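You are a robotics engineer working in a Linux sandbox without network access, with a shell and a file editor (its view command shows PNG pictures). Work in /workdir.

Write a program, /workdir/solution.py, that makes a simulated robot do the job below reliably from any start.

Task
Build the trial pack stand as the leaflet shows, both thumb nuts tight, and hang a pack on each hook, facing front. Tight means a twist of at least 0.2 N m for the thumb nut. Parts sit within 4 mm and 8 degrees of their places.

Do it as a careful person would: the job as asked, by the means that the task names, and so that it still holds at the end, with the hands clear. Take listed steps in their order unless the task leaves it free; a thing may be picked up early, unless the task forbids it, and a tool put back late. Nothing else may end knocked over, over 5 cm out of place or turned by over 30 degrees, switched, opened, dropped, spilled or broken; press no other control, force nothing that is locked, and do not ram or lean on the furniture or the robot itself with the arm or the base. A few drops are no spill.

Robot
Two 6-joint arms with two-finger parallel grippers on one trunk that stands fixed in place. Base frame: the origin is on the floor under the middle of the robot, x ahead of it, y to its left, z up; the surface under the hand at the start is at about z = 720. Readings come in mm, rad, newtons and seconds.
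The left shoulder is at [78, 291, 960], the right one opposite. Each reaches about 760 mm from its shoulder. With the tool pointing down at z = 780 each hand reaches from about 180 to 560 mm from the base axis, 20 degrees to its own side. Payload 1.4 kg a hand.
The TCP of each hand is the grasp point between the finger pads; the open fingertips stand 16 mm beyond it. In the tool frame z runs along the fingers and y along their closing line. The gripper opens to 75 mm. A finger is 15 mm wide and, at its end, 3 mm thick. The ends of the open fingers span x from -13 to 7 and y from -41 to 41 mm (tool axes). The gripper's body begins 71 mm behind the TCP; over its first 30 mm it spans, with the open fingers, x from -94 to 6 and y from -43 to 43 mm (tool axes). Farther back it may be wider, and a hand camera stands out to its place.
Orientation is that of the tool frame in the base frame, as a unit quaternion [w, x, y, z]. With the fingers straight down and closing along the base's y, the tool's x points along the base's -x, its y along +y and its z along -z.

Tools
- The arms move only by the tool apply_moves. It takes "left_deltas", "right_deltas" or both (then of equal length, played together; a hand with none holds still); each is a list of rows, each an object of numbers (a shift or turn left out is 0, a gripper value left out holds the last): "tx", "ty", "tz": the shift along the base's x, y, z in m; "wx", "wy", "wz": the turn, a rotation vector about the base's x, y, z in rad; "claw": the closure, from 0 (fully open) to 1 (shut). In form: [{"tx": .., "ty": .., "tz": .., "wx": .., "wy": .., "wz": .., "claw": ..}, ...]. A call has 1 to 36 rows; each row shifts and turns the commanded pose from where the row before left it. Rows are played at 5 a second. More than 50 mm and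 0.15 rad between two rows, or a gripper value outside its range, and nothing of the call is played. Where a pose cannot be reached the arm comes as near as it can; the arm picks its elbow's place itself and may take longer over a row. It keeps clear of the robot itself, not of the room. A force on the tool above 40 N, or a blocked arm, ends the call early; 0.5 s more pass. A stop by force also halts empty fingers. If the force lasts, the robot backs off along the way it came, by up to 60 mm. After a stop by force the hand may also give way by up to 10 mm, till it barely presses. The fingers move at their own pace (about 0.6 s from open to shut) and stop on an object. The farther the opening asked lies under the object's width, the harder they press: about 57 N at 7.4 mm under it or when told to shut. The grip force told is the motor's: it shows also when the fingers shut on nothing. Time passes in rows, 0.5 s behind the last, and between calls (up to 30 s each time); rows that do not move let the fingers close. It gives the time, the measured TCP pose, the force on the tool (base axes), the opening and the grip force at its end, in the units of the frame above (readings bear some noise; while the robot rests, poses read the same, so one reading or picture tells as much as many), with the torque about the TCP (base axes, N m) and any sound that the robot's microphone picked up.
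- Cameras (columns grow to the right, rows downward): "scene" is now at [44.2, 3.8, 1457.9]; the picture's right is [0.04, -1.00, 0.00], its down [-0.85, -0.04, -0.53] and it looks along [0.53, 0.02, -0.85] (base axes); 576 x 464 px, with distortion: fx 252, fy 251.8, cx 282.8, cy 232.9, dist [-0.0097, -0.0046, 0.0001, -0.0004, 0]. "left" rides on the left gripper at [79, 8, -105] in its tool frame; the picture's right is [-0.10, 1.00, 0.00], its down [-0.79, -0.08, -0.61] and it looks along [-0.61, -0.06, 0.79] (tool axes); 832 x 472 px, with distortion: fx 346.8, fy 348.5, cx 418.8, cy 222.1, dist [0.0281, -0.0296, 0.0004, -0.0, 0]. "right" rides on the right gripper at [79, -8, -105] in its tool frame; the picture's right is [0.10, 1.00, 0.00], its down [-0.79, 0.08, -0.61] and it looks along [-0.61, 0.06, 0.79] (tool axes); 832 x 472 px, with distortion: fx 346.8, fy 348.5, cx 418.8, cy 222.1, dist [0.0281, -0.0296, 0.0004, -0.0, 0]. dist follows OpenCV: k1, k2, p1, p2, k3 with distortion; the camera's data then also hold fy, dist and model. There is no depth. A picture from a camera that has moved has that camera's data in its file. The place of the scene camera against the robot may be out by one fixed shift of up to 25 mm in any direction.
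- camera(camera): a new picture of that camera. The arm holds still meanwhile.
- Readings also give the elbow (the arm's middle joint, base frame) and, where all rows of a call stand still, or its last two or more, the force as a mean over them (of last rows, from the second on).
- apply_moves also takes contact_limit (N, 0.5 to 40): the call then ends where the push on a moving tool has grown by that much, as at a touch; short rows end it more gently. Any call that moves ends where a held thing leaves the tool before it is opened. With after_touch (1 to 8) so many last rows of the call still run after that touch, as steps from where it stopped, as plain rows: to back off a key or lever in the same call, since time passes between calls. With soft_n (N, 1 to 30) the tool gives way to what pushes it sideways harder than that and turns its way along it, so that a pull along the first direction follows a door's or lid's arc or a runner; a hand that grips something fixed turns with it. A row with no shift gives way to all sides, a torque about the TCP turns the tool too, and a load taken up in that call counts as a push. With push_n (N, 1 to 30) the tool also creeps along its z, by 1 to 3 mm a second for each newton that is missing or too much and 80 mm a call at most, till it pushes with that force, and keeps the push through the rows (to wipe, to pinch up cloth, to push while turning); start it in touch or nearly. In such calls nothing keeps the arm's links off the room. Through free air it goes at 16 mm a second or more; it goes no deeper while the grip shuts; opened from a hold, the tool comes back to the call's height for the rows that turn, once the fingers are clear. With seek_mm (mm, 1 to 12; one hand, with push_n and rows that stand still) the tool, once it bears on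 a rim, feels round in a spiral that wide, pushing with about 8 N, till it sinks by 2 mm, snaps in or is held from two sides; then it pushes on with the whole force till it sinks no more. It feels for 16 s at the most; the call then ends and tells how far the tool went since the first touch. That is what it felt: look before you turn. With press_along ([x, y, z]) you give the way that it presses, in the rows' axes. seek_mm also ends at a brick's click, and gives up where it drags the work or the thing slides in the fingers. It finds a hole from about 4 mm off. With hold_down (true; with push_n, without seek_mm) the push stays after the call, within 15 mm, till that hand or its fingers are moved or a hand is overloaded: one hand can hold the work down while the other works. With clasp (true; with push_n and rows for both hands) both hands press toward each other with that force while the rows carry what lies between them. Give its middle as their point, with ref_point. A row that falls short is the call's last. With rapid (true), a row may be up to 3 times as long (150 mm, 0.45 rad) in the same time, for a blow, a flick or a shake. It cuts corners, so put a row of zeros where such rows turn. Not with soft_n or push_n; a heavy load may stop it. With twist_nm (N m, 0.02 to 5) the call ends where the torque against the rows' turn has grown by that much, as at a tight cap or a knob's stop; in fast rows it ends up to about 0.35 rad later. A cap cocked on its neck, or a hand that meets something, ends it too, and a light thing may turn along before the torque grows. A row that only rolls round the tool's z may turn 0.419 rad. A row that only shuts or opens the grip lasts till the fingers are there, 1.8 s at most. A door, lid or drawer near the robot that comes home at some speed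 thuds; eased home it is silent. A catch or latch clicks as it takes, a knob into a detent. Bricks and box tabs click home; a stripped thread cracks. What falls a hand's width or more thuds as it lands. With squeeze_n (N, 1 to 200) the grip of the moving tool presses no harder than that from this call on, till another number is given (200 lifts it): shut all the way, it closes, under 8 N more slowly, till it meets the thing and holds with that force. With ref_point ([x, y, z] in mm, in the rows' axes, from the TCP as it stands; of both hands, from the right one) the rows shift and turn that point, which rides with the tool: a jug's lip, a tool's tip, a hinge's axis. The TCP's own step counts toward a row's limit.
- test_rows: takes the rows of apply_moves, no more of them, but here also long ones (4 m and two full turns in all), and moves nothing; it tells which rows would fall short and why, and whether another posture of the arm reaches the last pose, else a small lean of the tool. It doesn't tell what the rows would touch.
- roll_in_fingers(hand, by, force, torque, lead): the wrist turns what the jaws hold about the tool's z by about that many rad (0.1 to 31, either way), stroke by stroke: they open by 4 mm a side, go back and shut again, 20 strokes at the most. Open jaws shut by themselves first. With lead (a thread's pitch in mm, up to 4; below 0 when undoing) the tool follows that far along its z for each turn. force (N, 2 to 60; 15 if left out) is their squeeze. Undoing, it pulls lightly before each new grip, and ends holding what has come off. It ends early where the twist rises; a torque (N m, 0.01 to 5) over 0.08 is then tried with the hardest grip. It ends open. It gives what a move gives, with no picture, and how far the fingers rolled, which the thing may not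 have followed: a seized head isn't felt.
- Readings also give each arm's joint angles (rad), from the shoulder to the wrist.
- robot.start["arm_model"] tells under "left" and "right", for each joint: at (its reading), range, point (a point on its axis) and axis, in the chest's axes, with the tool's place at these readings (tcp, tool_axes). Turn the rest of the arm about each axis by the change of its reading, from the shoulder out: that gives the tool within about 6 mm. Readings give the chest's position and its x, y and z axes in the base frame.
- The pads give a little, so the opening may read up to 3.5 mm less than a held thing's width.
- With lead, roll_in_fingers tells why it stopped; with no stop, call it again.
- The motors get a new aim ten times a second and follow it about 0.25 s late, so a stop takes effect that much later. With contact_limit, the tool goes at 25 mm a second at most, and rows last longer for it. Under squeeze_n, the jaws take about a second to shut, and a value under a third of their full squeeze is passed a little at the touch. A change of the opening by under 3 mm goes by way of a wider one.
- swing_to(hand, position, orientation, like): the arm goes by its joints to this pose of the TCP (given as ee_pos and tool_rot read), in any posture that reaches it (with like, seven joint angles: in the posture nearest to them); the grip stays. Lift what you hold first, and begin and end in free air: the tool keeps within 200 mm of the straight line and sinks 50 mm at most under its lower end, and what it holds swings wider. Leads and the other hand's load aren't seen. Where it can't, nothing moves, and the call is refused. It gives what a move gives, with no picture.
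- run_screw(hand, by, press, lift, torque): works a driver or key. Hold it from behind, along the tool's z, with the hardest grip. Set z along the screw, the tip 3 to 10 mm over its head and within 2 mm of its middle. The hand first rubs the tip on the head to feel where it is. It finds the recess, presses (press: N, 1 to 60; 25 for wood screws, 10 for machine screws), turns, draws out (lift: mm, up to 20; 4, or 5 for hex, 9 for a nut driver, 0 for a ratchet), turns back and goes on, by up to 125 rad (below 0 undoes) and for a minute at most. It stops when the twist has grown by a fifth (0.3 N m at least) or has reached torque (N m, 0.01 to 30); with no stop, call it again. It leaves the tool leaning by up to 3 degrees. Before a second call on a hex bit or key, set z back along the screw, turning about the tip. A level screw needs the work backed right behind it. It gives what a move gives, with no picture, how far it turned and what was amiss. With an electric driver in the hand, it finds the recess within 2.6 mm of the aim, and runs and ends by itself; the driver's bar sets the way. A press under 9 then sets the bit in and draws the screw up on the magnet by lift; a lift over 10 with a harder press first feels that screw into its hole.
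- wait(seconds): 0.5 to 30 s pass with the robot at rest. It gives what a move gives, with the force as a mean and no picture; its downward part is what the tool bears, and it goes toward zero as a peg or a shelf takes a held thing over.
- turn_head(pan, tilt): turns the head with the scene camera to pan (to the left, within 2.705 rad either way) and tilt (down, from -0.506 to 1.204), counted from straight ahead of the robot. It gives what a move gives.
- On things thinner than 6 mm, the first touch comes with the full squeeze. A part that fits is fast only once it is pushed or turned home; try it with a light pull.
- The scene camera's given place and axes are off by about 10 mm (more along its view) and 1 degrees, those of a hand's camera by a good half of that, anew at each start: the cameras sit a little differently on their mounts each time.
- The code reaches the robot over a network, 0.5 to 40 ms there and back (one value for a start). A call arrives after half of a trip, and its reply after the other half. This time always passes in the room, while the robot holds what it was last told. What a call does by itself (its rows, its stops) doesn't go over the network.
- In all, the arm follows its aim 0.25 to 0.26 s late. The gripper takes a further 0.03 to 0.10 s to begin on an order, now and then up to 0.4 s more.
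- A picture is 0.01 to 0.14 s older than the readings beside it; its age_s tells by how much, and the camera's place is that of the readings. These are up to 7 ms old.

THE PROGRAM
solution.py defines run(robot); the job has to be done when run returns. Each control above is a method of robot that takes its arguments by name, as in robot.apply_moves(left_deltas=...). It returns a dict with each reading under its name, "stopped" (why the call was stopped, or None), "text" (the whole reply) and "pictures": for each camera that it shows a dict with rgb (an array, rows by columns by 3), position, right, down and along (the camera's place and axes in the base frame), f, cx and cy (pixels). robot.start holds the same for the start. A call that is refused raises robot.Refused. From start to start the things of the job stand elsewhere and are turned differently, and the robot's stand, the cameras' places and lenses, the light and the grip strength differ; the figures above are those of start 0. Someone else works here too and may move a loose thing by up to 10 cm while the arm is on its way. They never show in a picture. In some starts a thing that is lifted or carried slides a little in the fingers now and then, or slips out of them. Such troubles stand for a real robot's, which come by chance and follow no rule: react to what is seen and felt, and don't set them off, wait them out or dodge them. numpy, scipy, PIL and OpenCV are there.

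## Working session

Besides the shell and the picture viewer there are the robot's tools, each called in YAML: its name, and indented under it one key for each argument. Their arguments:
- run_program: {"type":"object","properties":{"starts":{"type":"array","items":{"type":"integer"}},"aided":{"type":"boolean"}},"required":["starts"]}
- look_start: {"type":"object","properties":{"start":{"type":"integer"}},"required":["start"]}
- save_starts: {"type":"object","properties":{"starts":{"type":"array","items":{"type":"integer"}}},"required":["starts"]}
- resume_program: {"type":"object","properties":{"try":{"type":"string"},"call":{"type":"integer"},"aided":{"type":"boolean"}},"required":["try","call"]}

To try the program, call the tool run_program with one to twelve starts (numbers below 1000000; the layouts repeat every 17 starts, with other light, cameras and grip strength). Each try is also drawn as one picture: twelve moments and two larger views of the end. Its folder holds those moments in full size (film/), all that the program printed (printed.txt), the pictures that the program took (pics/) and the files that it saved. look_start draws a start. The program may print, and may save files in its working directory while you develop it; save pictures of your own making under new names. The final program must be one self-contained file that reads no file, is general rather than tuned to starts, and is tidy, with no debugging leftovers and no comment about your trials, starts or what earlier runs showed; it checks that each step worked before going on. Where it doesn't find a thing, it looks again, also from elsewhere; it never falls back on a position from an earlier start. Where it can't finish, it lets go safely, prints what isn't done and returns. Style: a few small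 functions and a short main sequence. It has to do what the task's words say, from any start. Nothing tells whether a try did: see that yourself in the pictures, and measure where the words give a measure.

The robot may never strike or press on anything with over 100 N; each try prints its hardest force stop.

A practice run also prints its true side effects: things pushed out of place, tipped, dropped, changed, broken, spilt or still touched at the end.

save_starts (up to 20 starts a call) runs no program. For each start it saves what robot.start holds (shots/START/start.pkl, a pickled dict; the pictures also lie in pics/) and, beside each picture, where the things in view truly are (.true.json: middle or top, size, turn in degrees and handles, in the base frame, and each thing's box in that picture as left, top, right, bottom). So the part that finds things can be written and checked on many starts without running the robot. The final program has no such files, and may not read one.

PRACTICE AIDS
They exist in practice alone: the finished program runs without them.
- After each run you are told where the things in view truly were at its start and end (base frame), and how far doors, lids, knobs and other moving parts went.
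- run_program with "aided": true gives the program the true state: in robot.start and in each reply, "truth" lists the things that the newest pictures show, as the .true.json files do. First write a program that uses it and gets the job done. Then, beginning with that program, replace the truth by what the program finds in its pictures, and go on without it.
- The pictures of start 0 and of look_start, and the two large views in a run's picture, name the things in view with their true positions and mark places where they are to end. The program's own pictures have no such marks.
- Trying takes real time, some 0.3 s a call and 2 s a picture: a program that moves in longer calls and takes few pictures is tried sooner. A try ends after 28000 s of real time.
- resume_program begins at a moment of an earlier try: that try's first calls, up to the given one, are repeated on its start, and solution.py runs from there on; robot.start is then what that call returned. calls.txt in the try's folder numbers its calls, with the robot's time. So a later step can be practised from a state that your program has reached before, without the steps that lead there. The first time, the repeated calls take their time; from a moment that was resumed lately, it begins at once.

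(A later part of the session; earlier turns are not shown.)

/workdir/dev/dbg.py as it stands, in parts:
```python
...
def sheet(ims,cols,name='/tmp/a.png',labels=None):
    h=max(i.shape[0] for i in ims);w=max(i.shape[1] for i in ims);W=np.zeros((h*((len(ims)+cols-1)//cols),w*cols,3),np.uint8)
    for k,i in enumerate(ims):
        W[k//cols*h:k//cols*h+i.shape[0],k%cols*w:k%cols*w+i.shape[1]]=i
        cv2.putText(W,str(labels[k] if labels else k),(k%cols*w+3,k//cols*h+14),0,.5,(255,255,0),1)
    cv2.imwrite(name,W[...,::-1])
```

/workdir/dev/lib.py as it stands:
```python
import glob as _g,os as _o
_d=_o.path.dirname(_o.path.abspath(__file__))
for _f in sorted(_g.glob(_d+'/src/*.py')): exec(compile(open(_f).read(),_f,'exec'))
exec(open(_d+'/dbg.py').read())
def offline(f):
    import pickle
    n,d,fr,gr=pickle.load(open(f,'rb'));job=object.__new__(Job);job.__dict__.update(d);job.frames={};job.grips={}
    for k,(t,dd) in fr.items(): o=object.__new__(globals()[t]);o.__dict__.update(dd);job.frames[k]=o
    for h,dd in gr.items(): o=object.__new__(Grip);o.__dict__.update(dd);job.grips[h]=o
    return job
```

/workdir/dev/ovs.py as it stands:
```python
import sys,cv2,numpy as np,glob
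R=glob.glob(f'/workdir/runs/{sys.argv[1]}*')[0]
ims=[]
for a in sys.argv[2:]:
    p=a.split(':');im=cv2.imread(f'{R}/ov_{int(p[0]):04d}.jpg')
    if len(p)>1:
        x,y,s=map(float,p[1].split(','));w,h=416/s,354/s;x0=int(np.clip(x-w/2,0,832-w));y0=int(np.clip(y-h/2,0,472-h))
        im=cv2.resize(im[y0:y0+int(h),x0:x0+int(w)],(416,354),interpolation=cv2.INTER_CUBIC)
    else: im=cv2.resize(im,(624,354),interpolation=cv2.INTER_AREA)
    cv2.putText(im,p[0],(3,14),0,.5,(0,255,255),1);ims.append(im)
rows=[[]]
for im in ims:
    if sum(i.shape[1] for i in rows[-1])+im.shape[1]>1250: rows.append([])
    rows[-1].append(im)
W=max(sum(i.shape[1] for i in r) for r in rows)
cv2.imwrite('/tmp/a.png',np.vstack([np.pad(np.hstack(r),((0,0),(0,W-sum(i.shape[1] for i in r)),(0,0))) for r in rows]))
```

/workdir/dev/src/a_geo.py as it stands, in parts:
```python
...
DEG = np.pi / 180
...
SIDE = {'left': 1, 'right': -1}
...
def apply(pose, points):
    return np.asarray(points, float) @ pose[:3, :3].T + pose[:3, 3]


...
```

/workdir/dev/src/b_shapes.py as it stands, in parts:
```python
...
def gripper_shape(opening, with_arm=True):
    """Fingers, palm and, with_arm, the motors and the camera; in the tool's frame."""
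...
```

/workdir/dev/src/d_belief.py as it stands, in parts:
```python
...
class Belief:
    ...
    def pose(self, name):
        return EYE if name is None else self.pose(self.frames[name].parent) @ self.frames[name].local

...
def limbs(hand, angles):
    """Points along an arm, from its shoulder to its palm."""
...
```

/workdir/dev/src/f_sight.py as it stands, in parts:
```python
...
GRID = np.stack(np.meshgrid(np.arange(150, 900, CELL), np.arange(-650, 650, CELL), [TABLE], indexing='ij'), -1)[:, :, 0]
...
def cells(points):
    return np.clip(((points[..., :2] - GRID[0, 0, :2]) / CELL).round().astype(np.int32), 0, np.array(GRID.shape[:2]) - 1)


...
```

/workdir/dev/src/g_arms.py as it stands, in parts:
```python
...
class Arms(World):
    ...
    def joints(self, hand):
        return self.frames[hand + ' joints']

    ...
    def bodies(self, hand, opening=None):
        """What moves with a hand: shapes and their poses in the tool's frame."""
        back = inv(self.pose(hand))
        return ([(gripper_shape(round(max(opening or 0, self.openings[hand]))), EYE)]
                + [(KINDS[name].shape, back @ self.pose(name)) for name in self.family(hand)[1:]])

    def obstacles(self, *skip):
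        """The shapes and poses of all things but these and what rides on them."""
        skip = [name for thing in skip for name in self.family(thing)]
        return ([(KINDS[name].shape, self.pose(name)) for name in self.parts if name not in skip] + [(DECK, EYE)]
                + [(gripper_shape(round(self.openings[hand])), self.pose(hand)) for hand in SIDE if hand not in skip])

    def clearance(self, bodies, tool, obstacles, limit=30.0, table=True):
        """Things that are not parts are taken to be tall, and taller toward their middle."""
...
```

```bash
cd /workdir; ./dev/lg 042_start1 set_base 130 | grep -v "travel\|check_load\| sink \| plan \| fetch \|let_go"| head -50
```

```text
==== checkpoint set_base call 72
#72 set_base
#72 base_way
#72 put_aside bar 
#72 grasp bar left grip(p0 w6 b7)
 #75 left basb:84 barb:72 secn:86 firn:73
 #78 left basb:88 barb:66 secn:86 firn:69
 #88 left basb:87 barb:62 secn:84 firn:70
#88 set_down left [270. 25. 720.]
 #91 left basb:71 barb:68 secn:81 holh:92 firn:64
 #98 left basb:74 barb:66 holh:84 secn:80 firn:72
#98 drag_base 
#98 grasp base left grip(p0 w21.2 b5)
 #101 left basb:59 barb:75 blup:71 firn:73 grep:81
 #106 left basb:50 barb:80 blup:65 firn:80
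 #115 left basb:40 barb:80 blup:53 firn:79 secn:81
#117 examine base
 #120 left holh:80 basb:87 barb:74 lefp:72 firn:76 grep:84
 ray az -107 el -53 d 276
#120 base_way
#120 drag_base 
#120 grasp base left grip(p0 w21.2 b5)
 #123 left basb:60 barb:79 blup:72 firn:81 grep:79
 #127 left basb:50 barb:81 blup:67 firn:83
 #132 left basb:42 barb:81 blup:64 secn:83 firn:84
#134 examine base
 #137 left holh:80 basb:86 barb:76 lefp:71 firn:82 grep:83
 ray az -107 el -53 d 276
#137 base_way
#137 drag_base 
#137 grasp base left grip(p0 w21.2 b5)
 #140 left basb:47 barb:78 blup:71 firn:81 grep:76
 !! grasp the base is not where it was
==== checkpoint setback call 141
#141 recover
#141 set_base
#141 examine base
 #144 left holh:79 basb:86 barb:75 lefp:63 firn:81 grep:81
 ray az -108 el -53 d 278
#144 base_way
#144 drag_base 
#144 grasp base left grip(p0 w21.2 b5)
 #147 left basb:44 barb:77 blup:69 firn:82 grep:81
 !! grasp the base is not where it was
==== checkpoint setback call 148
#148 recover
#148 set_base
#148 examine base
 #151 left holh:80 basb:86 barb:75 lefp:68 firn:83 grep:84
 ray az -108 el -53 d 277
```

```bash
cd /workdir; ./dev/lg 042_start3 set_base 130 | grep -v "check_load\| sink \| plan \| fetch "| head -70
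```

```text
==== checkpoint set_base call 39
#39 set_base
#39 base_way
#39 put_aside bar 
#39 grasp bar right grip(p0 w6 b7)
#39 travel left [ 135.2 506.7 1000. ]
#41 travel right [332.8 -36.9 804.9] 
 #44 right basb:76 blup:75 barb:61
 #47 right basb:76 blup:74 barb:59
 #57 right basb:77 blup:74 barb:67 secn:86
#57 set_down right [ 280. -145. 720.]
#57 travel right [ 279.7 -146.7 782.1]
 #60 right basb:78 barb:71
#64 let_go right grip(p0 w6 b7)
 #67 right basb:72 barb:59
#67 drag_base 
#67 grasp base left grip(p30 w21.2 b5)
#67 travel right [ 135.2 -506.7 1000. ]
#69 travel left [465.5 128. 803.9] 
 #72 left basb:74 barb:78 blup:66 secn:80
 #75 left basb:70 barb:74 blup:64
 #82 left basb:63 barb:67 blup:92
 #84 left basb:54 barb:70 blup:81
 #86 left barb:70 basb:48 blup:75 secn:76
 #88 left basb:41 barb:68 blup:65 secn:82
#88 let_go left grip(p30 w21.2 b5)
#90 examine base
#90 travel left [ 135.2 506.7 1000. ]
#92 travel right [409.3 -61.9 875.2] 
 #95 right basb:79 grep:67 blup:80 firn:88 secn:90
 ray az 47 el -53 d 282
#95 base_way
#95 drag_base 
#95 grasp base left grip(p20 w21.2 b5)
#95 travel right [ 135.2 -506.7 1000. ]
#97 travel left [430.5 104.2 808.5] 
 #100 left basb:67 blup:82 grep:61 orap:92
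 #103 left blup:79 basb:6 grep:96
 !! grasp the base is not where it was
==== checkpoint setback call 104
#104 recover
#104 set_base
#104 examine base
#104 travel left [ 135.2 506.7 1000. ]
#106 travel right [420.3 -58.4 875.9] 
 #109 right basb:5 blup:76 grep:70 firn:88 secn:89
 ray az 47 el -53 d 277
#109 travel right [380.9 37.7 854.2] 
 #112 right basb:2 holh:79 blup:73 firh:73 lefp:85
 ray az -28 el -38 d 277
#112 locate base
#112 travel right [371.1 13.7 900.5] 
 #115 right holh:83 blup:75 lefp:71 rigp:72 firh:73
 ray az -13 el -53 d 330
#115 spot base 
 -> True
#115 examine base
#115 travel right [ 135.2 -506.7 1000. ]
#117 travel left [442. 92.7 875.3] 
 #120 left basb:89 barb:81 blup:75
 ray az -46 el -53 d 271
#120 base_way
#120 put_aside blue pack 
#120 grasp blue pack left grip(p10 w48 b0)
#120 travel left [534.5 158.7 830. ] 
 #123 left orap:86 blup:78 grep:87 basb:62
 #129 left blup:79 orap:87 basb:72 grep:85
 #141 left orap:88 blup:71 basb:74 grep:83
#141 set_down left [280. 195. 720.]
#141 travel left [280. 195.2 810.4]
```

```bash
cd /workdir/dev; python3 ovs.py 042_start1 101 106 115 140; cp /tmp/a.png /tmp/b.png; python3 ovs.py 042_start3 82 88 100 103; python3 -c "
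import cv2,numpy as np
cv2.imwrite('/tmp/a.png',cv2.resize(np.vstack([cv2.imread('/tmp/b.png'),cv2.imread('/tmp/a.png')]),None,fx=.9,fy=.9,interpolation=cv2.INTER_AREA))"; grep -A32 "#141 set_down" ../runs/042_start3/log.txt | cut -c1-150
```

```text
315s #141 set_down left [280. 195. 720.]
315s #141 travel left [280.  195.2 810.4]
    #143 apply l n36 [-261.1   30.3   -5.8   -7.     6.9 -162.2]  [280.2, 202.1, 811.5] F [-0.1, -0.1, 2.3] w 46.5 Tz 0.0 19.3 
330s #143 check_load left
   #144 left camera basb:74 grep:66 blup:65
334s #144 glide left [280.  195.2 773.8]
    #145 apply l n1 [  0.   -1.4 -18.5  -0.4   0.1  -0.3]  [282.0, 200.2, 793.0] F [0.5, 0.4, 1.8] w 46.5 Tz 0.0 19.2 
    #146 apply l n1 [ -1.7  -0.8 -18.6  -0.4   0.1  -0.5]  [280.4, 199.1, 775.5] F [0.6, -0.4, 1.6] w 46.5 Tz 0.02 19.3 
    #147 apply l n1 [-0.1  0.3 -0.8 -0.  -0.1 -0.1]  [280.1, 199.2, 775.2] F [-0.2, -0.6, 1.8] w 46.5 Tz 0.05 19.3 
   -> 0.99
    #148 apply l n2 [ 0.   0.  -5.5  0.   0.   0. ]  [280.1, 200.0, 770.3] F [3.0, -1.5, 9.5] w 46.5 Tz 0.01 19.0 
339s #148 let_go left grip(p10 w48 b0)
    #149 apply l n2 [0. 0. 0. 0. 0. 0.] {'squeeze_n': 200} [279.2, 199.4, 768.8] F [0.3, 0.6, 1.9] w 67.5 Tz 0.03 0.1 
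    #150 apply l n4 [ 0.3  6.9 49.5  0.   0.   0. ]  [279.6, 205.7, 816.3] F [-0.7, -0.5, -2.3] w 67.5 Tz 0.05 0.0 
   #151 left camera basb:69 grep:65 blup:58 secn:85 barb:83
345s #151 drag_base 
345s #151 grasp base left grip(p20 w21.2 b5)
345s #151 travel left [451.8 162.4 808.9] 
    #153 apply l n16 [173.2 -40.7  -8.6 -12.1 -15.3 107.8]  [458.5, 157.3, 819.4] F [-6.7, -1.4, 19.7] w 43.4 Tz 0.0 25.0 
   #154 left camera basb:58 orap:82
356s #154 glide left [464.2 167.7 773.1]
    #155 apply l n1 [  2.    4.3 -16.3   0.6   0.7   0.5]  [460.9, 159.7, 806.7] F [-3.9, -3.2, 26.1] w 43.8 Tz 0.01 26.4 
    #156 apply l n1 [  1.7   6.2 -19.9   0.9   0.8   0.3]  [464.8, 158.7, 806.2] F [-5.2, 0.5, 15.9] w 43.4 Tz 0.03 25.6 stopped in row 1 (left hand):
  !! glide the arm was stopped: stopped in row 1 (left hand): the force on the tool passed its limit at 40 N (the readings are from after the stop); t
==== checkpoint setback call 156
361s #156 recover
361s #156 set_base
361s #156 base_way
362s #156 drag_base 
362s #156 grasp base left grip(p20 w21.2 b5)
362s #156 travel left [452.2 163.2 808.9] 
    #158 apply l n1 [-12.2   7.3  -0.2   2.    1.9   0.8]  [463.9, 159.3, 806.4] F [2.5, -3.2, 13.8] w 43.4 Tz -0.05 25.1 
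   #159 left camera orap:- basb:59
```

View /tmp/a.png

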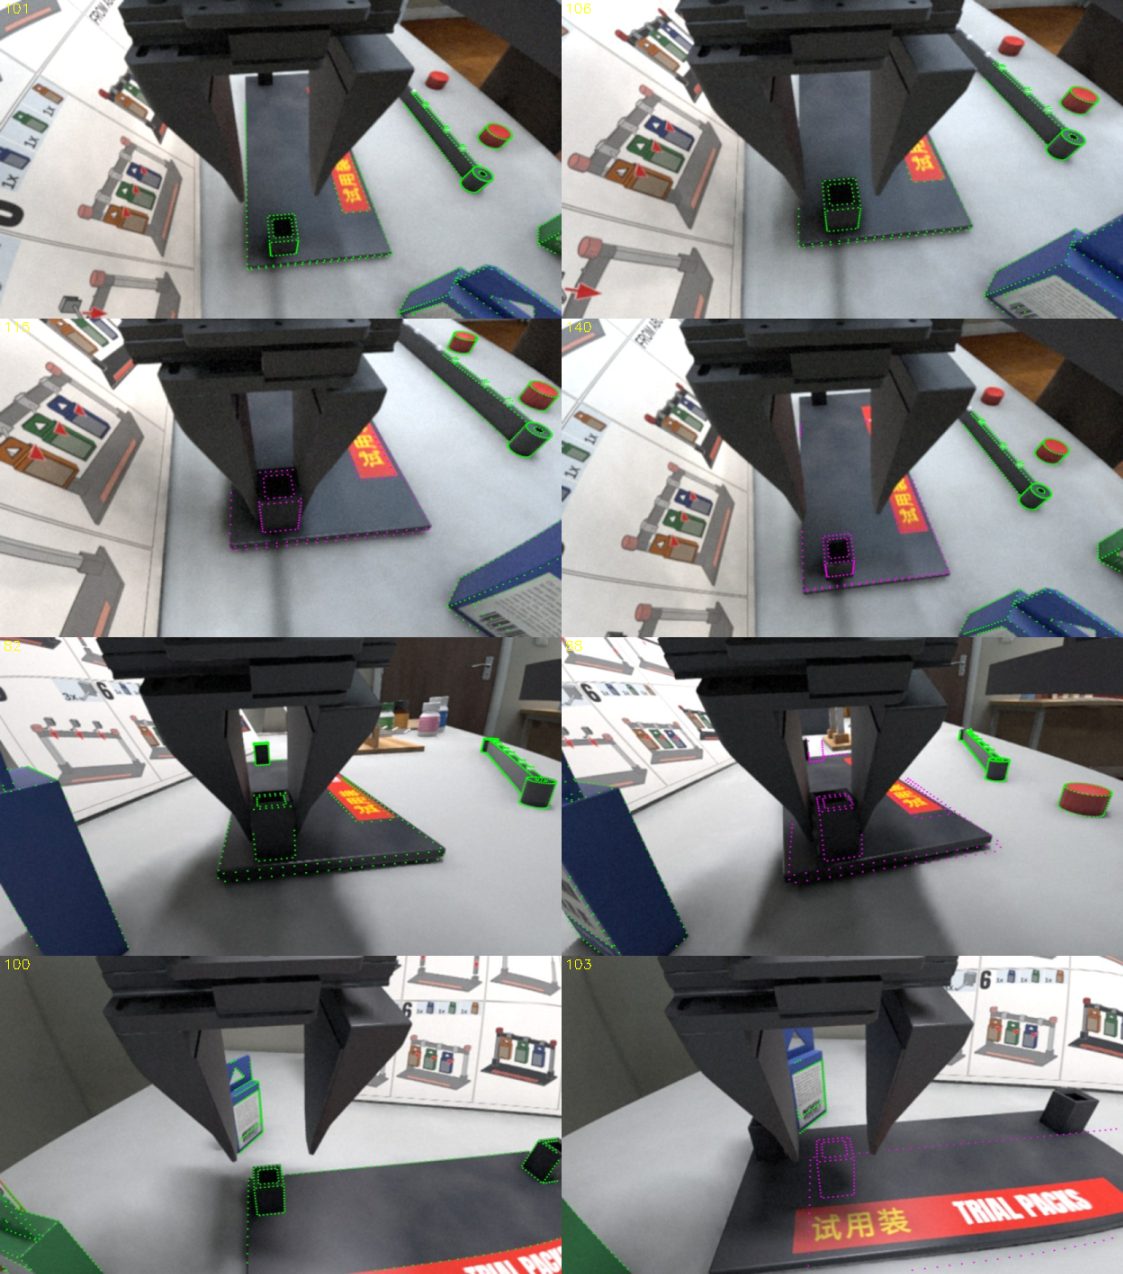

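```bash
cd /workdir; ./dev/lg 042_start0 set_base 110 | grep  "!!\|grasp\|set_down\|drag_base\|base_way\|examine\|locate\| fit \|REL\|GLANCE\|WATCH\|TEST" | head -90; grep " post  *on\| base  *on\| bar  *on" runs/042_start[05]/log.txt | cut -c1-130
```

```text
#36 base_way
#36 grasp bar left grip(p10 w6 b7)
#49 set_down left [460. 350. 720.]
#59 grasp first nut left grip(p0 w27 b9)
#73 set_down left [320. 150. 720.]
#82 grasp blue pack left grip(p30 w48 b0)
#97 set_down left [380. 310. 720.]
#108 drag_base 
#108 grasp base right grip(p20 w21.2 b5)
#134 examine base
#139 base_way
#139 drag_base 
#139 grasp base right grip(p10 w21.2 b5)
#156 examine base
#161 base_way
#161 drag_base 
#161 grasp base right grip(p10 w21.2 b5)
#178 examine base
#183 base_way
#183 drag_base 
#183 grasp base right grip(p10 w21.2 b5)
#209 examine base
 !! set_base the base has not got to its place
#214 base_way
#214 drag_base 
#214 grasp base right grip(p10 w21.2 b5)
#232 examine base
#237 base_way
#237 drag_base 
#237 grasp base right grip(p10 w21.2 b5)
#256 examine base
#261 base_way
#261 drag_base 
#261 grasp base right grip(p10 w21.2 b5)
#288 examine base
#293 base_way
#293 drag_base 
#293 grasp base right grip(p10 w21.2 b5)
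 !! grasp the base is not where it was
#302 examine base
#310 locate base
#313 examine base
#316 base_way
#316 drag_base 
#316 grasp base right grip(p10 w21.2 b5)
#339 examine base
#344 base_way
#344 drag_base 
#344 grasp base right grip(p10 w21.2 b5)
#364 examine base
#369 base_way
#369 drag_base 
#369 grasp base right grip(p10 w21.2 b5)
#402 examine base
#407 base_way
#407 drag_base 
#407 grasp base right grip(p10 w21.2 b5)
#440 examine base
 !! set_base the base has not got to its place
#445 fit left post
#445 grasp left post right grip(p60 w14 b0)
 WATCH [ 0.2 1.2 34.4] [-0.3 0.5 -0.3] sd 1.40 ERR [ 0.9 -0.7 0.1]
 WATCH [ 0.8 2.3 33.6] [-0.1 0.6 -0.4] sd 1.03 ERR [ 0.3 -0.2 0.1]
 WATCH [ 0.6 2. 33.8] [-0.1 0.5 -0.4] sd 0.93 ERR [ 0.1 -0.5 0.4]
 GLANCE [1.3 0.7 6.5] [-0.3 -0.1 -0.5] sd 2.34 ERR [-0.1 -1.7 0.1]
 GLANCE [-4.9 0.4 -4.1] [ 0. 1.7 -0.2] sd 2.91 ERR [-0.5 0.4 -1.5]
REL left post [-0. 0.1 -2.5 0. -0.1 0.3] sd [0.4 0.3 0.6 0.2 0.6 1.2]
#504 fit right post
#504 grasp right post right grip(p30 w14 b0)
 WATCH [-1.9 0.3 31.6] [-0.8 2.6 -0.5] sd 1.35 ERR [-0.8 2.4 -1.2]
 WATCH [-2. 0.3 31.6] [-0.8 2.8 -0.5] sd 1.15 ERR [-0.6 2.4 -1.2]
 GLANCE [1.4 0.4 5.7] [-0.3 0.1 0. ] sd 0.69 ERR [-0.1 1.9 0.1]
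 GLANCE [ 0.2 0.4 -8.6] [-0.2 -0.1 0.2] sd 1.30 ERR [-0.6 1.9 -0.2]
REL right post [-0. 0.1 -1.4 -0.2 0.1 -0.1] sd [0.4 0.3 0.5 0.3 0.3 1.1]
#561 fit bar
#561 grasp bar left grip(p30 w6 b7)
 WATCH [-1.8 -0.9 31.1] [ 0.3 0.7 -0.5] sd 1.94 ERR [-1.4 0.2 1. ]
 WATCH [-0.9 -1. 31.3] [ 0.4 0.7 -0.5] sd 0.60 ERR [-0.6 0.1 1.3]
 WATCH [-1.7 -0.6 30.7] [ 0.2 0.6 -0.5] sd 3.51 ERR [-0.8 0.3 1.5]
 GLANCE [-0.1 -0.4 7.2] [-0.4 3.6 -0. ] sd 2.24 ERR [0.2 0.2 1.2]
 GLANCE [ 0.3 -0.7 -8.2] [-0.6 3.6 0. ] sd 1.87 ERR [0.2 0.6 0.9]
 WATCH [ 1.9 -1.7 6.7] [-0.6 3.7 0. ] sd 0.83 ERR [1.5 0.7 0.4]
 WATCH [ 1.8 -1.6 6.9] [-0.7 3.7 -0.1] sd 0.64 ERR [1.4 0.6 0.5]
 WATCH [ 1.8 -1.6 7.1] [-0.7 3.7 -0.1] sd 0.65 ERR [1.4 0.6 0.7]
 !! watch the seat of the bar is not to be seen
#619 fit bar
 WATCH [ 0.8 -0.4 35.6] [ 0. -0.4 -0.1] sd 1.30 ERR [-1.2 1.2 1.3]
 WATCH [ 1. -0.5 35.6] [ 0. -0.4 -0.2] sd 0.66 ERR [-0.8 0.2 1.2]
 WATCH [ 1.5 -1.3 35.4] [ 0. -0.4 -0.3] sd 0.53 ERR [-0.6 0.6 1.9]
 GLANCE [-0.7 -0.8 6.7] [-0.4 3.5 0. ] sd 0.66 ERR [0.5 0.1 0.4]
runs/042_start0/log.txt:  base         on table      [419.5  44.7 739.1] -104.9 tilt 0.4 True
runs/042_start0/log.txt:  bar          on table      [575.  256.4 731.4] -36.0 tilt 0.0 True
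runs/042_start0/log.txt:  left post    on base       [480.3 155.7 805.2] -103.3 tilt 0.3 True
runs/042_start0/log.txt:  right post   on base       [417.5 -81.4 805.5] -104.7 tilt 0.5 True
runs/042_start5/log.txt:  base         on table      [417.3   6.1 739.1] -93.8 tilt 0.6 True
runs/042_start5/log.txt:  bar          on base       [448.2   4.5 868.8] -93.7 tilt 0.9 True
runs/042_start5/log.txt:  left post    on base       [456.7 126.4 804.9] -93.6 tilt 1.3 True
runs/042_start5/log.txt:  right post   on base       [ 440.1 -118.   805. ] -96.8 tilt 0.4 True
```

```bash
cd /workdir; sed -n '/#108 drag_base/,/#214 base_way/p' runs/042_start0/log.txt | grep -v "glide\|   -> \| ray \|travel\|n[12] \[ *-\?[0-9]\.[0-9]* *-\?[0-9]\.[0-9]* *-\?[0-9]\." | sed 's/  */ /g' | cut -c1-125 | head -50; echo; sed -n '/#600 /,/#619 fit/p' runs/042_start0/log.txt | sed 's/  */ /g' | cut -c1-135 | tail -22; grep -B12 -A1 "passed its limit" runs/042_start0/log.txt | head -16| sed 's/  */ /g' | cut -c1-135
```

```text
243s #108 drag_base 
243s #108 grasp base right grip(p20 w21.2 b5)
 #110 apply l n20 [-247.4 177. 192.5 1.8 29.9 130.8] [126.4, 511.2, 1002.8] F [-0.1, -1.4, -3.0] w 67.7 Tz -0.02 0.1 
 #112 apply r n28 [ 292.6 483.3 -181.9 -3.5 -10.7 76.1] [414.5, -36.5, 818.2] F [-1.3, -2.5, 2.9] w 41.0 Tz 0.05 0.0 
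 #113 right camera holh:83 basb:74 lefp:73 rigp:75 orap:81 barb:78 firh:83 thih:83 sech:72
 #114 apply r n1 [ 5.9 -0.4 -18.7 -0. -0.1 0. ] [420.0, -37.4, 798.3] F [-6.2, -4.0, 1.0] w 41.0 Tz -0.08 0.1 
 #115 apply r n1 [ 6.6 0.4 -17.4 0. -0.5 0.5] [427.0, -36.6, 781.2] F [-3.8, -1.6, 2.5] w 41.0 Tz -0.01 0.1 
 #116 right camera basb:62 holh:74 rigp:74 lefp:63 barb:81 sech:70 firh:81 thih:77 orap:85
 #117 apply r n1 [ 4.5 0.1 -12.7 0. 0. -0.1] [431.2, -36.7, 768.0] F [-5.7, -3.7, 2.8] w 41.0 Tz -0.07 0.0 
 #118 apply r n1 [ 5. 0.6 -12. 0.3 -0.1 -0.1] [437.4, -35.9, 756.5] F [-0.5, 0.2, 3.2] w 41.0 Tz -0.05 0.0 
 #125 apply r n2 [-16.2 -10.6 0.7 -0.5 -0.3 6.2] [432.5, -43.8, 757.1] F [9.8, 7.4, -1.7] w 21.6 Tz -0.55 57.2 
 #126 right camera basb:63 holh:74 barb:80 sech:74 firh:81 lefp:63 rigp:78 orap:95 thih:71
 #127 apply r n3 [-31.2 -9. 0.6 -1.3 2.6 10.1] [406.8, -55.6, 756.6] F [4.3, -3.2, -2.0] w 21.6 Tz -1.1 57.1 
 #128 right camera basb:61 holh:76 orap:81 barb:81 sech:73 firh:76 rigp:78 lefp:74 thih:70
 #129 apply r n2 [-22.6 -3.8 0.9 -0.6 1.1 10.6] [384.4, -61.5, 757.0] F [9.5, 1.0, 0.3] w 22.1 Tz -1.27 57.0 
 #130 right camera basb:56 orap:80 holh:77 barb:84 sech:82 firh:82 lefp:84 firn:83 rigp:-
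 #132 right camera basb:37 holh:83 grep:69 orap:85 firh:79 lefp:78 sech:84 firn:85
288s #132 let_go right grip(p20 w21.2 b5)
 #134 apply r n4 [-10.6 -9.5 47.9 0. 0. 0. ] [350.8, -73.9, 804.7] F [3.5, 1.6, -2.1] w 40.6 Tz -0.02 0.1 
293s #134 examine base
 #136 apply r n21 [-224.9 -446.4 197. 0.9 9.6 -112. ] [125.5, -520.7, 1001.8] F [-1.2, -1.9, -1.1] w 40.6 Tz 0.05 0.1 
 #138 apply l n30 [ 312. -452.7 -123.3 1.6 -9. -129.6] [436.8, 58.9, 880.1] F [2.3, -1.5, 1.4] w 74.6 Tz -0.03 0.1 
 #139 left camera basb:81 holh:86 firh:81 sech:74 lefp:78
307s #139 base_way
307s #139 drag_base 
307s #139 grasp base right grip(p10 w21.2 b5)
 #141 apply l n30 [-310.4 454.3 122.8 -1.8 8.8 129.3] [129.1, 514.5, 1001.5] F [1.2, 2.6, 2.4] w 74.6 Tz -0.01 0.0 
 #143 apply r n22 [ 244.7 445.4 -187. -0.8 -3.9 98.9] [369.8, -75.0, 817.8] F [0.0, 0.0, 1.9] w 40.6 Tz -0.01 0.1 
 #144 right camera holh:87 basb:67 grep:67 lefp:64 firh:84 thih:79 sech:79 rigp:86 firn:86
 #145 apply r n1 [ 2.5 1.7 -19.7 -0. -0. 0. ] [371.5, -73.9, 797.4] F [-0.8, -1.0, 2.7] w 40.6 Tz -0.01 0.0 
 #146 apply r n1 [ 3.6 2.4 -18.9 0.1 -0.3 0.2] [375.3, -71.0, 778.6] F [-0.1, 0.3, 3.2] w 40.6 Tz 0.02 0.1 
 #147 right camera holh:84 basb:55 orap:76 grep:75 firh:84 sech:86 lefp:75 firn:83 rigp:-
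 #148 apply r n1 [ 1.7 1. -13.4 -0. 0.1 0.1] [376.7, -70.2, 764.9] F [-2.4, -1.3, 1.5] w 40.6 Tz -0.01 0.0 
 #149 apply r n1 [ 2.3 1.4 -12.9 -0.1 0. 0.1] [378.4, -69.3, 751.5] F [-4.7, -2.8, 3.4] w 40.6 Tz -0.05 0.0 
 #154 right camera basb:44 holh:84 orap:83 firh:82 sech:85 lefp:74 grep:58 firn:85
338s #154 let_go right grip(p10 w21.2 b5)
 #156 apply r n4 [-7.2 -4.8 49.2 0. 0. 0. ] [375.6, -80.1, 799.9] F [3.3, 3.3, -2.1] w 40.5 Tz -0.05 0.2 
343s #156 examine base
 #158 apply r n22 [-252.8 -441. 200.7 1.2 4.1 -104.9] [122.6, -521.2, 1001.9] F [1.1, -4.1, 3.4] w 40.5 Tz 0.03 0.0 
 #160 apply l n30 [ 310.5 -461.9 -121. 1.5 -9. -129.3] [437.9, 51.6, 882.4] F [-0.1, 0.4, 2.0] w 74.6 Tz 0.05 0.1 
 #161 left camera basb:81 holh:85 firh:83 sech:79 lefp:77 rigp:62
360s #161 base_way
360s #161 drag_base 
360s #161 grasp base right grip(p10 w21.2 b5)
 #163 apply l n30 [-311.6 461.6 120.6 -1.7 9. 129.4] [127.2, 514.2, 1001.6] F [1.6, 3.7, 3.2] w 74.6 Tz -0.03 0.1 
 #165 apply r n22 [ 250.5 441.4 -186.7 -0.8 -4. 100.6] [372.4, -78.7, 817.5] F [-0.8, -0.8, 2.5] w 40.5 Tz -0.01 0.1 
 #166 right camera holh:86 basb:66 grep:67 lefp:71 firh:81 thih:79 sech:81 firn:84 rigp:78
 #167 apply r n1 [ 2.4 1.7 -19.5 0. -0. 0. ] [374.5, -77.1, 797.5] F [-2.0, -1.1, 2.2] w 40.5 Tz 0.03 0.0 
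 #168 apply r n1 [ 3. 1.9 -18.9 0.1 -0.2 0.2] [377.5, -75.5, 778.3] F [-4.2, -3.1, 1.8] w 40.5 Tz -0.02 0.1 
 #169 right camera holh:84 basb:56 orap:80 grep:70 firh:84 lefp:72 sech:80 firn:86

1181s #609 travel right [321.2 112.8 938.4] 
 #611 apply r n2 [-54. -12.2 7.3 0.4 0.4 0. ] [312.5, 126.2, 952.9] F [2.0, 7.0, -1.6] w 74.8 Tz 0.09 0.1 
 #612 right camera barb:92 orap:84 lefp:72 blup:63 rigp:-
 ray az 17 el -6 d 303
 WATCH [ 1.8 -1.6 6.9] [-0.7 3.7 -0.1] sd 0.64 ERR [1.4 0.6 0.5]
1185s #612 travel right [523.9 -4.2 938.4] 
 #614 apply r n34 [ 214.2 -125.6 -3.2 13.8 36.6 79.3] [531.1, 0.5, 954.5] F [-11.1, -2.6, -1.6] w 74.8 Tz 0.04 0.1 
 #615 right camera lefp:37 barb:22 orap:0
 ray az 108 el -7 d 303
 WATCH [ 1.8 -1.6 7.1] [-0.7 3.7 -0.1] sd 0.65 ERR [1.4 0.6 0.7]
 !! watch the seat of the bar is not to be seen
==== checkpoint setback call 615
1198s #615 recover
1198s #615 check_load left
 #616 left camera holh:78 basb:92 firh:70 barb:57 lefp:73
1204s #616 glide left [471.1 117.5 919.8]
 #617 apply l n1 [ 0.7 0.8 5.9 -1.7 0.2 -0.1] [476.6, 108.2, 918.0] F [-1.9, 0.6, -3.0] w 5.4 Tz 0.02 57.0 
 #618 apply l n1 [-1.4 -0.1 6. -2.3 0.6 -0.4] [475.7, 108.2, 923.6] F [7.7, -2.4, -0.2] w 5.4 Tz 0.04 57.0 
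 #619 apply l n1 [-0.4 -0.1 0.3 -0.1 0.2 -0.2] [474.9, 107.7, 925.3] F [-5.7, 0.9, -2.2] w 5.4 Tz 0.03 57.1 
 -> 1.42
==== checkpoint bar call 619
1208s #619 fit bar
1480s #776 recover
1480s #776 check_load left
 #777 left camera holh:80 basb:91 firh:72 barb:61 lefp:70
1486s #777 glide left [470.9 117.2 919.5]
 #778 apply l n1 [-0.3 0.7 5.6 -1.8 0.2 -0.1] [476.0, 107.9, 916.4] F [8.9, -3.8, -0.1] w 5.4 Tz 0.06 58.1 
 #779 apply l n1 [-1.3 -0.5 7.6 -2.5 0.3 -0.7] [474.8, 107.4, 924.2] F [9.9, -2.9, 0.2] w 5.4 Tz 0.04 57.1 
 -> 0.61
==== checkpoint bar call 779
1489s #779 fit bar
1489s #779 fetch bar [449.3 37. 859.4] [ 0. 0. 42.]
1489s #779 plan bar [ 0.3 -0. 42. ] 
1489s #779 travel right [ 135.2 -506.7 1000. ]
 #781 apply r n36 [-418.5 -530.6 99. -13.2 55.1 -171.9] [542.8, 7.0, 953.9] F [8.4, 1.6, 0.5] w 74.8 Tz 0.01 0.0 stopped in row 2 (righ
 !! travel the arm was stopped: stopped in row 2 (right hand): the force on the tool passed its limit at 40 N (the readings are from af
==== checkpoint setback call 781
```

```bash
cd /workdir/dev; ls ../runs/042_start0/film; python3 ovs.py 042_start0 612 615; cat > t16.py <<'E'
from lib import *
job=offline('/workdir/runs/042_start0/ck_0615.pkl')
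for h in SIDE: print(h,job.joints(h).angles/DEG,job.reply[h+'_joint angles'],job.reply[h+'_tool_rot'],job.pose(h)[:3,3],job.pose(h)[:3,:3].round(2).tolist(),job.pose(h+' camera')[:3,3])
print(limbs('right',job.joints('right').angles)[::5],job.clearance(job.bodies('right'),job.pose('right'),job.obstacles('right'),60))
a=cv2.imread('/tmp/a.png');r=np.clip(job.room+100,0,255).astype(np.uint8)[::-1,::-1];r=cv2.resize(cv2.cvtColor(r,cv2.COLOR_GRAY2BGR),None,fx=2.3,fy=2.3)
r[r[...,0]<100,2]=200
for p in apply(job.pose('right'),gripper_shape(75).dots): c=cells(p);cv2.circle(r,(int((GRID.shape[1]-c[1])*2.3),int((GRID.shape[0]-c[0])*2.3)),1,(255,0,0))
f=cv2.imread(sorted(glob.glob('/workdir/runs/042_start0/film/*'))[9]);f=cv2.resize(f,(624,int(f.shape[0]*624/f.shape[1])))
sheet([a[:,:624,::-1],a[:,624:,::-1],r[...,::-1],f[...,::-1]],2)
E
python3 t16.py
```

```text
00_0s.png
01_39s.png
02_78s.png
03_115s.png
04_167s.png
05_243s.png
06_344s.png
07_479s.png
08_662s.png
09_775s.png
10_907s.png
11_1055s.png
left [-20.9  39.8  65.8  70.1  25.8  85.6] [0.367, 0.693, 0.0, 1.154, 1.22, 1.121, -1.492] [0.151, 0.785, 0.576, -0.169] [469.3 116.1 908. ] [[0.22, 0.97, -0.13], [0.87, -0.25, -0.43], [-0.45, -0.02, -0.89]] [507.4 222.6 966.1]
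right [ 19.8  61.6  29.   73.2 -60.5 -80.6] [0.346, 1.072, 0.0, 0.515, 1.271, 0.515, -1.405] [-0.357, 0.703, -0.493, -0.368] [528.2  -4.  943.5] [[0.14, -0.97, -0.21], [-0.48, -0.25, 0.84], [-0.87, -0.02, -0.5]] [ 574.5 -131.   919.7]
[[  78.8 -293.2  960. ]
 [ 355.2 -193.8 1099.7]
 [ 538.3 -128.  1107. ]
 [ 538.5  -75.  1044.4]] 39.29080531197658
```

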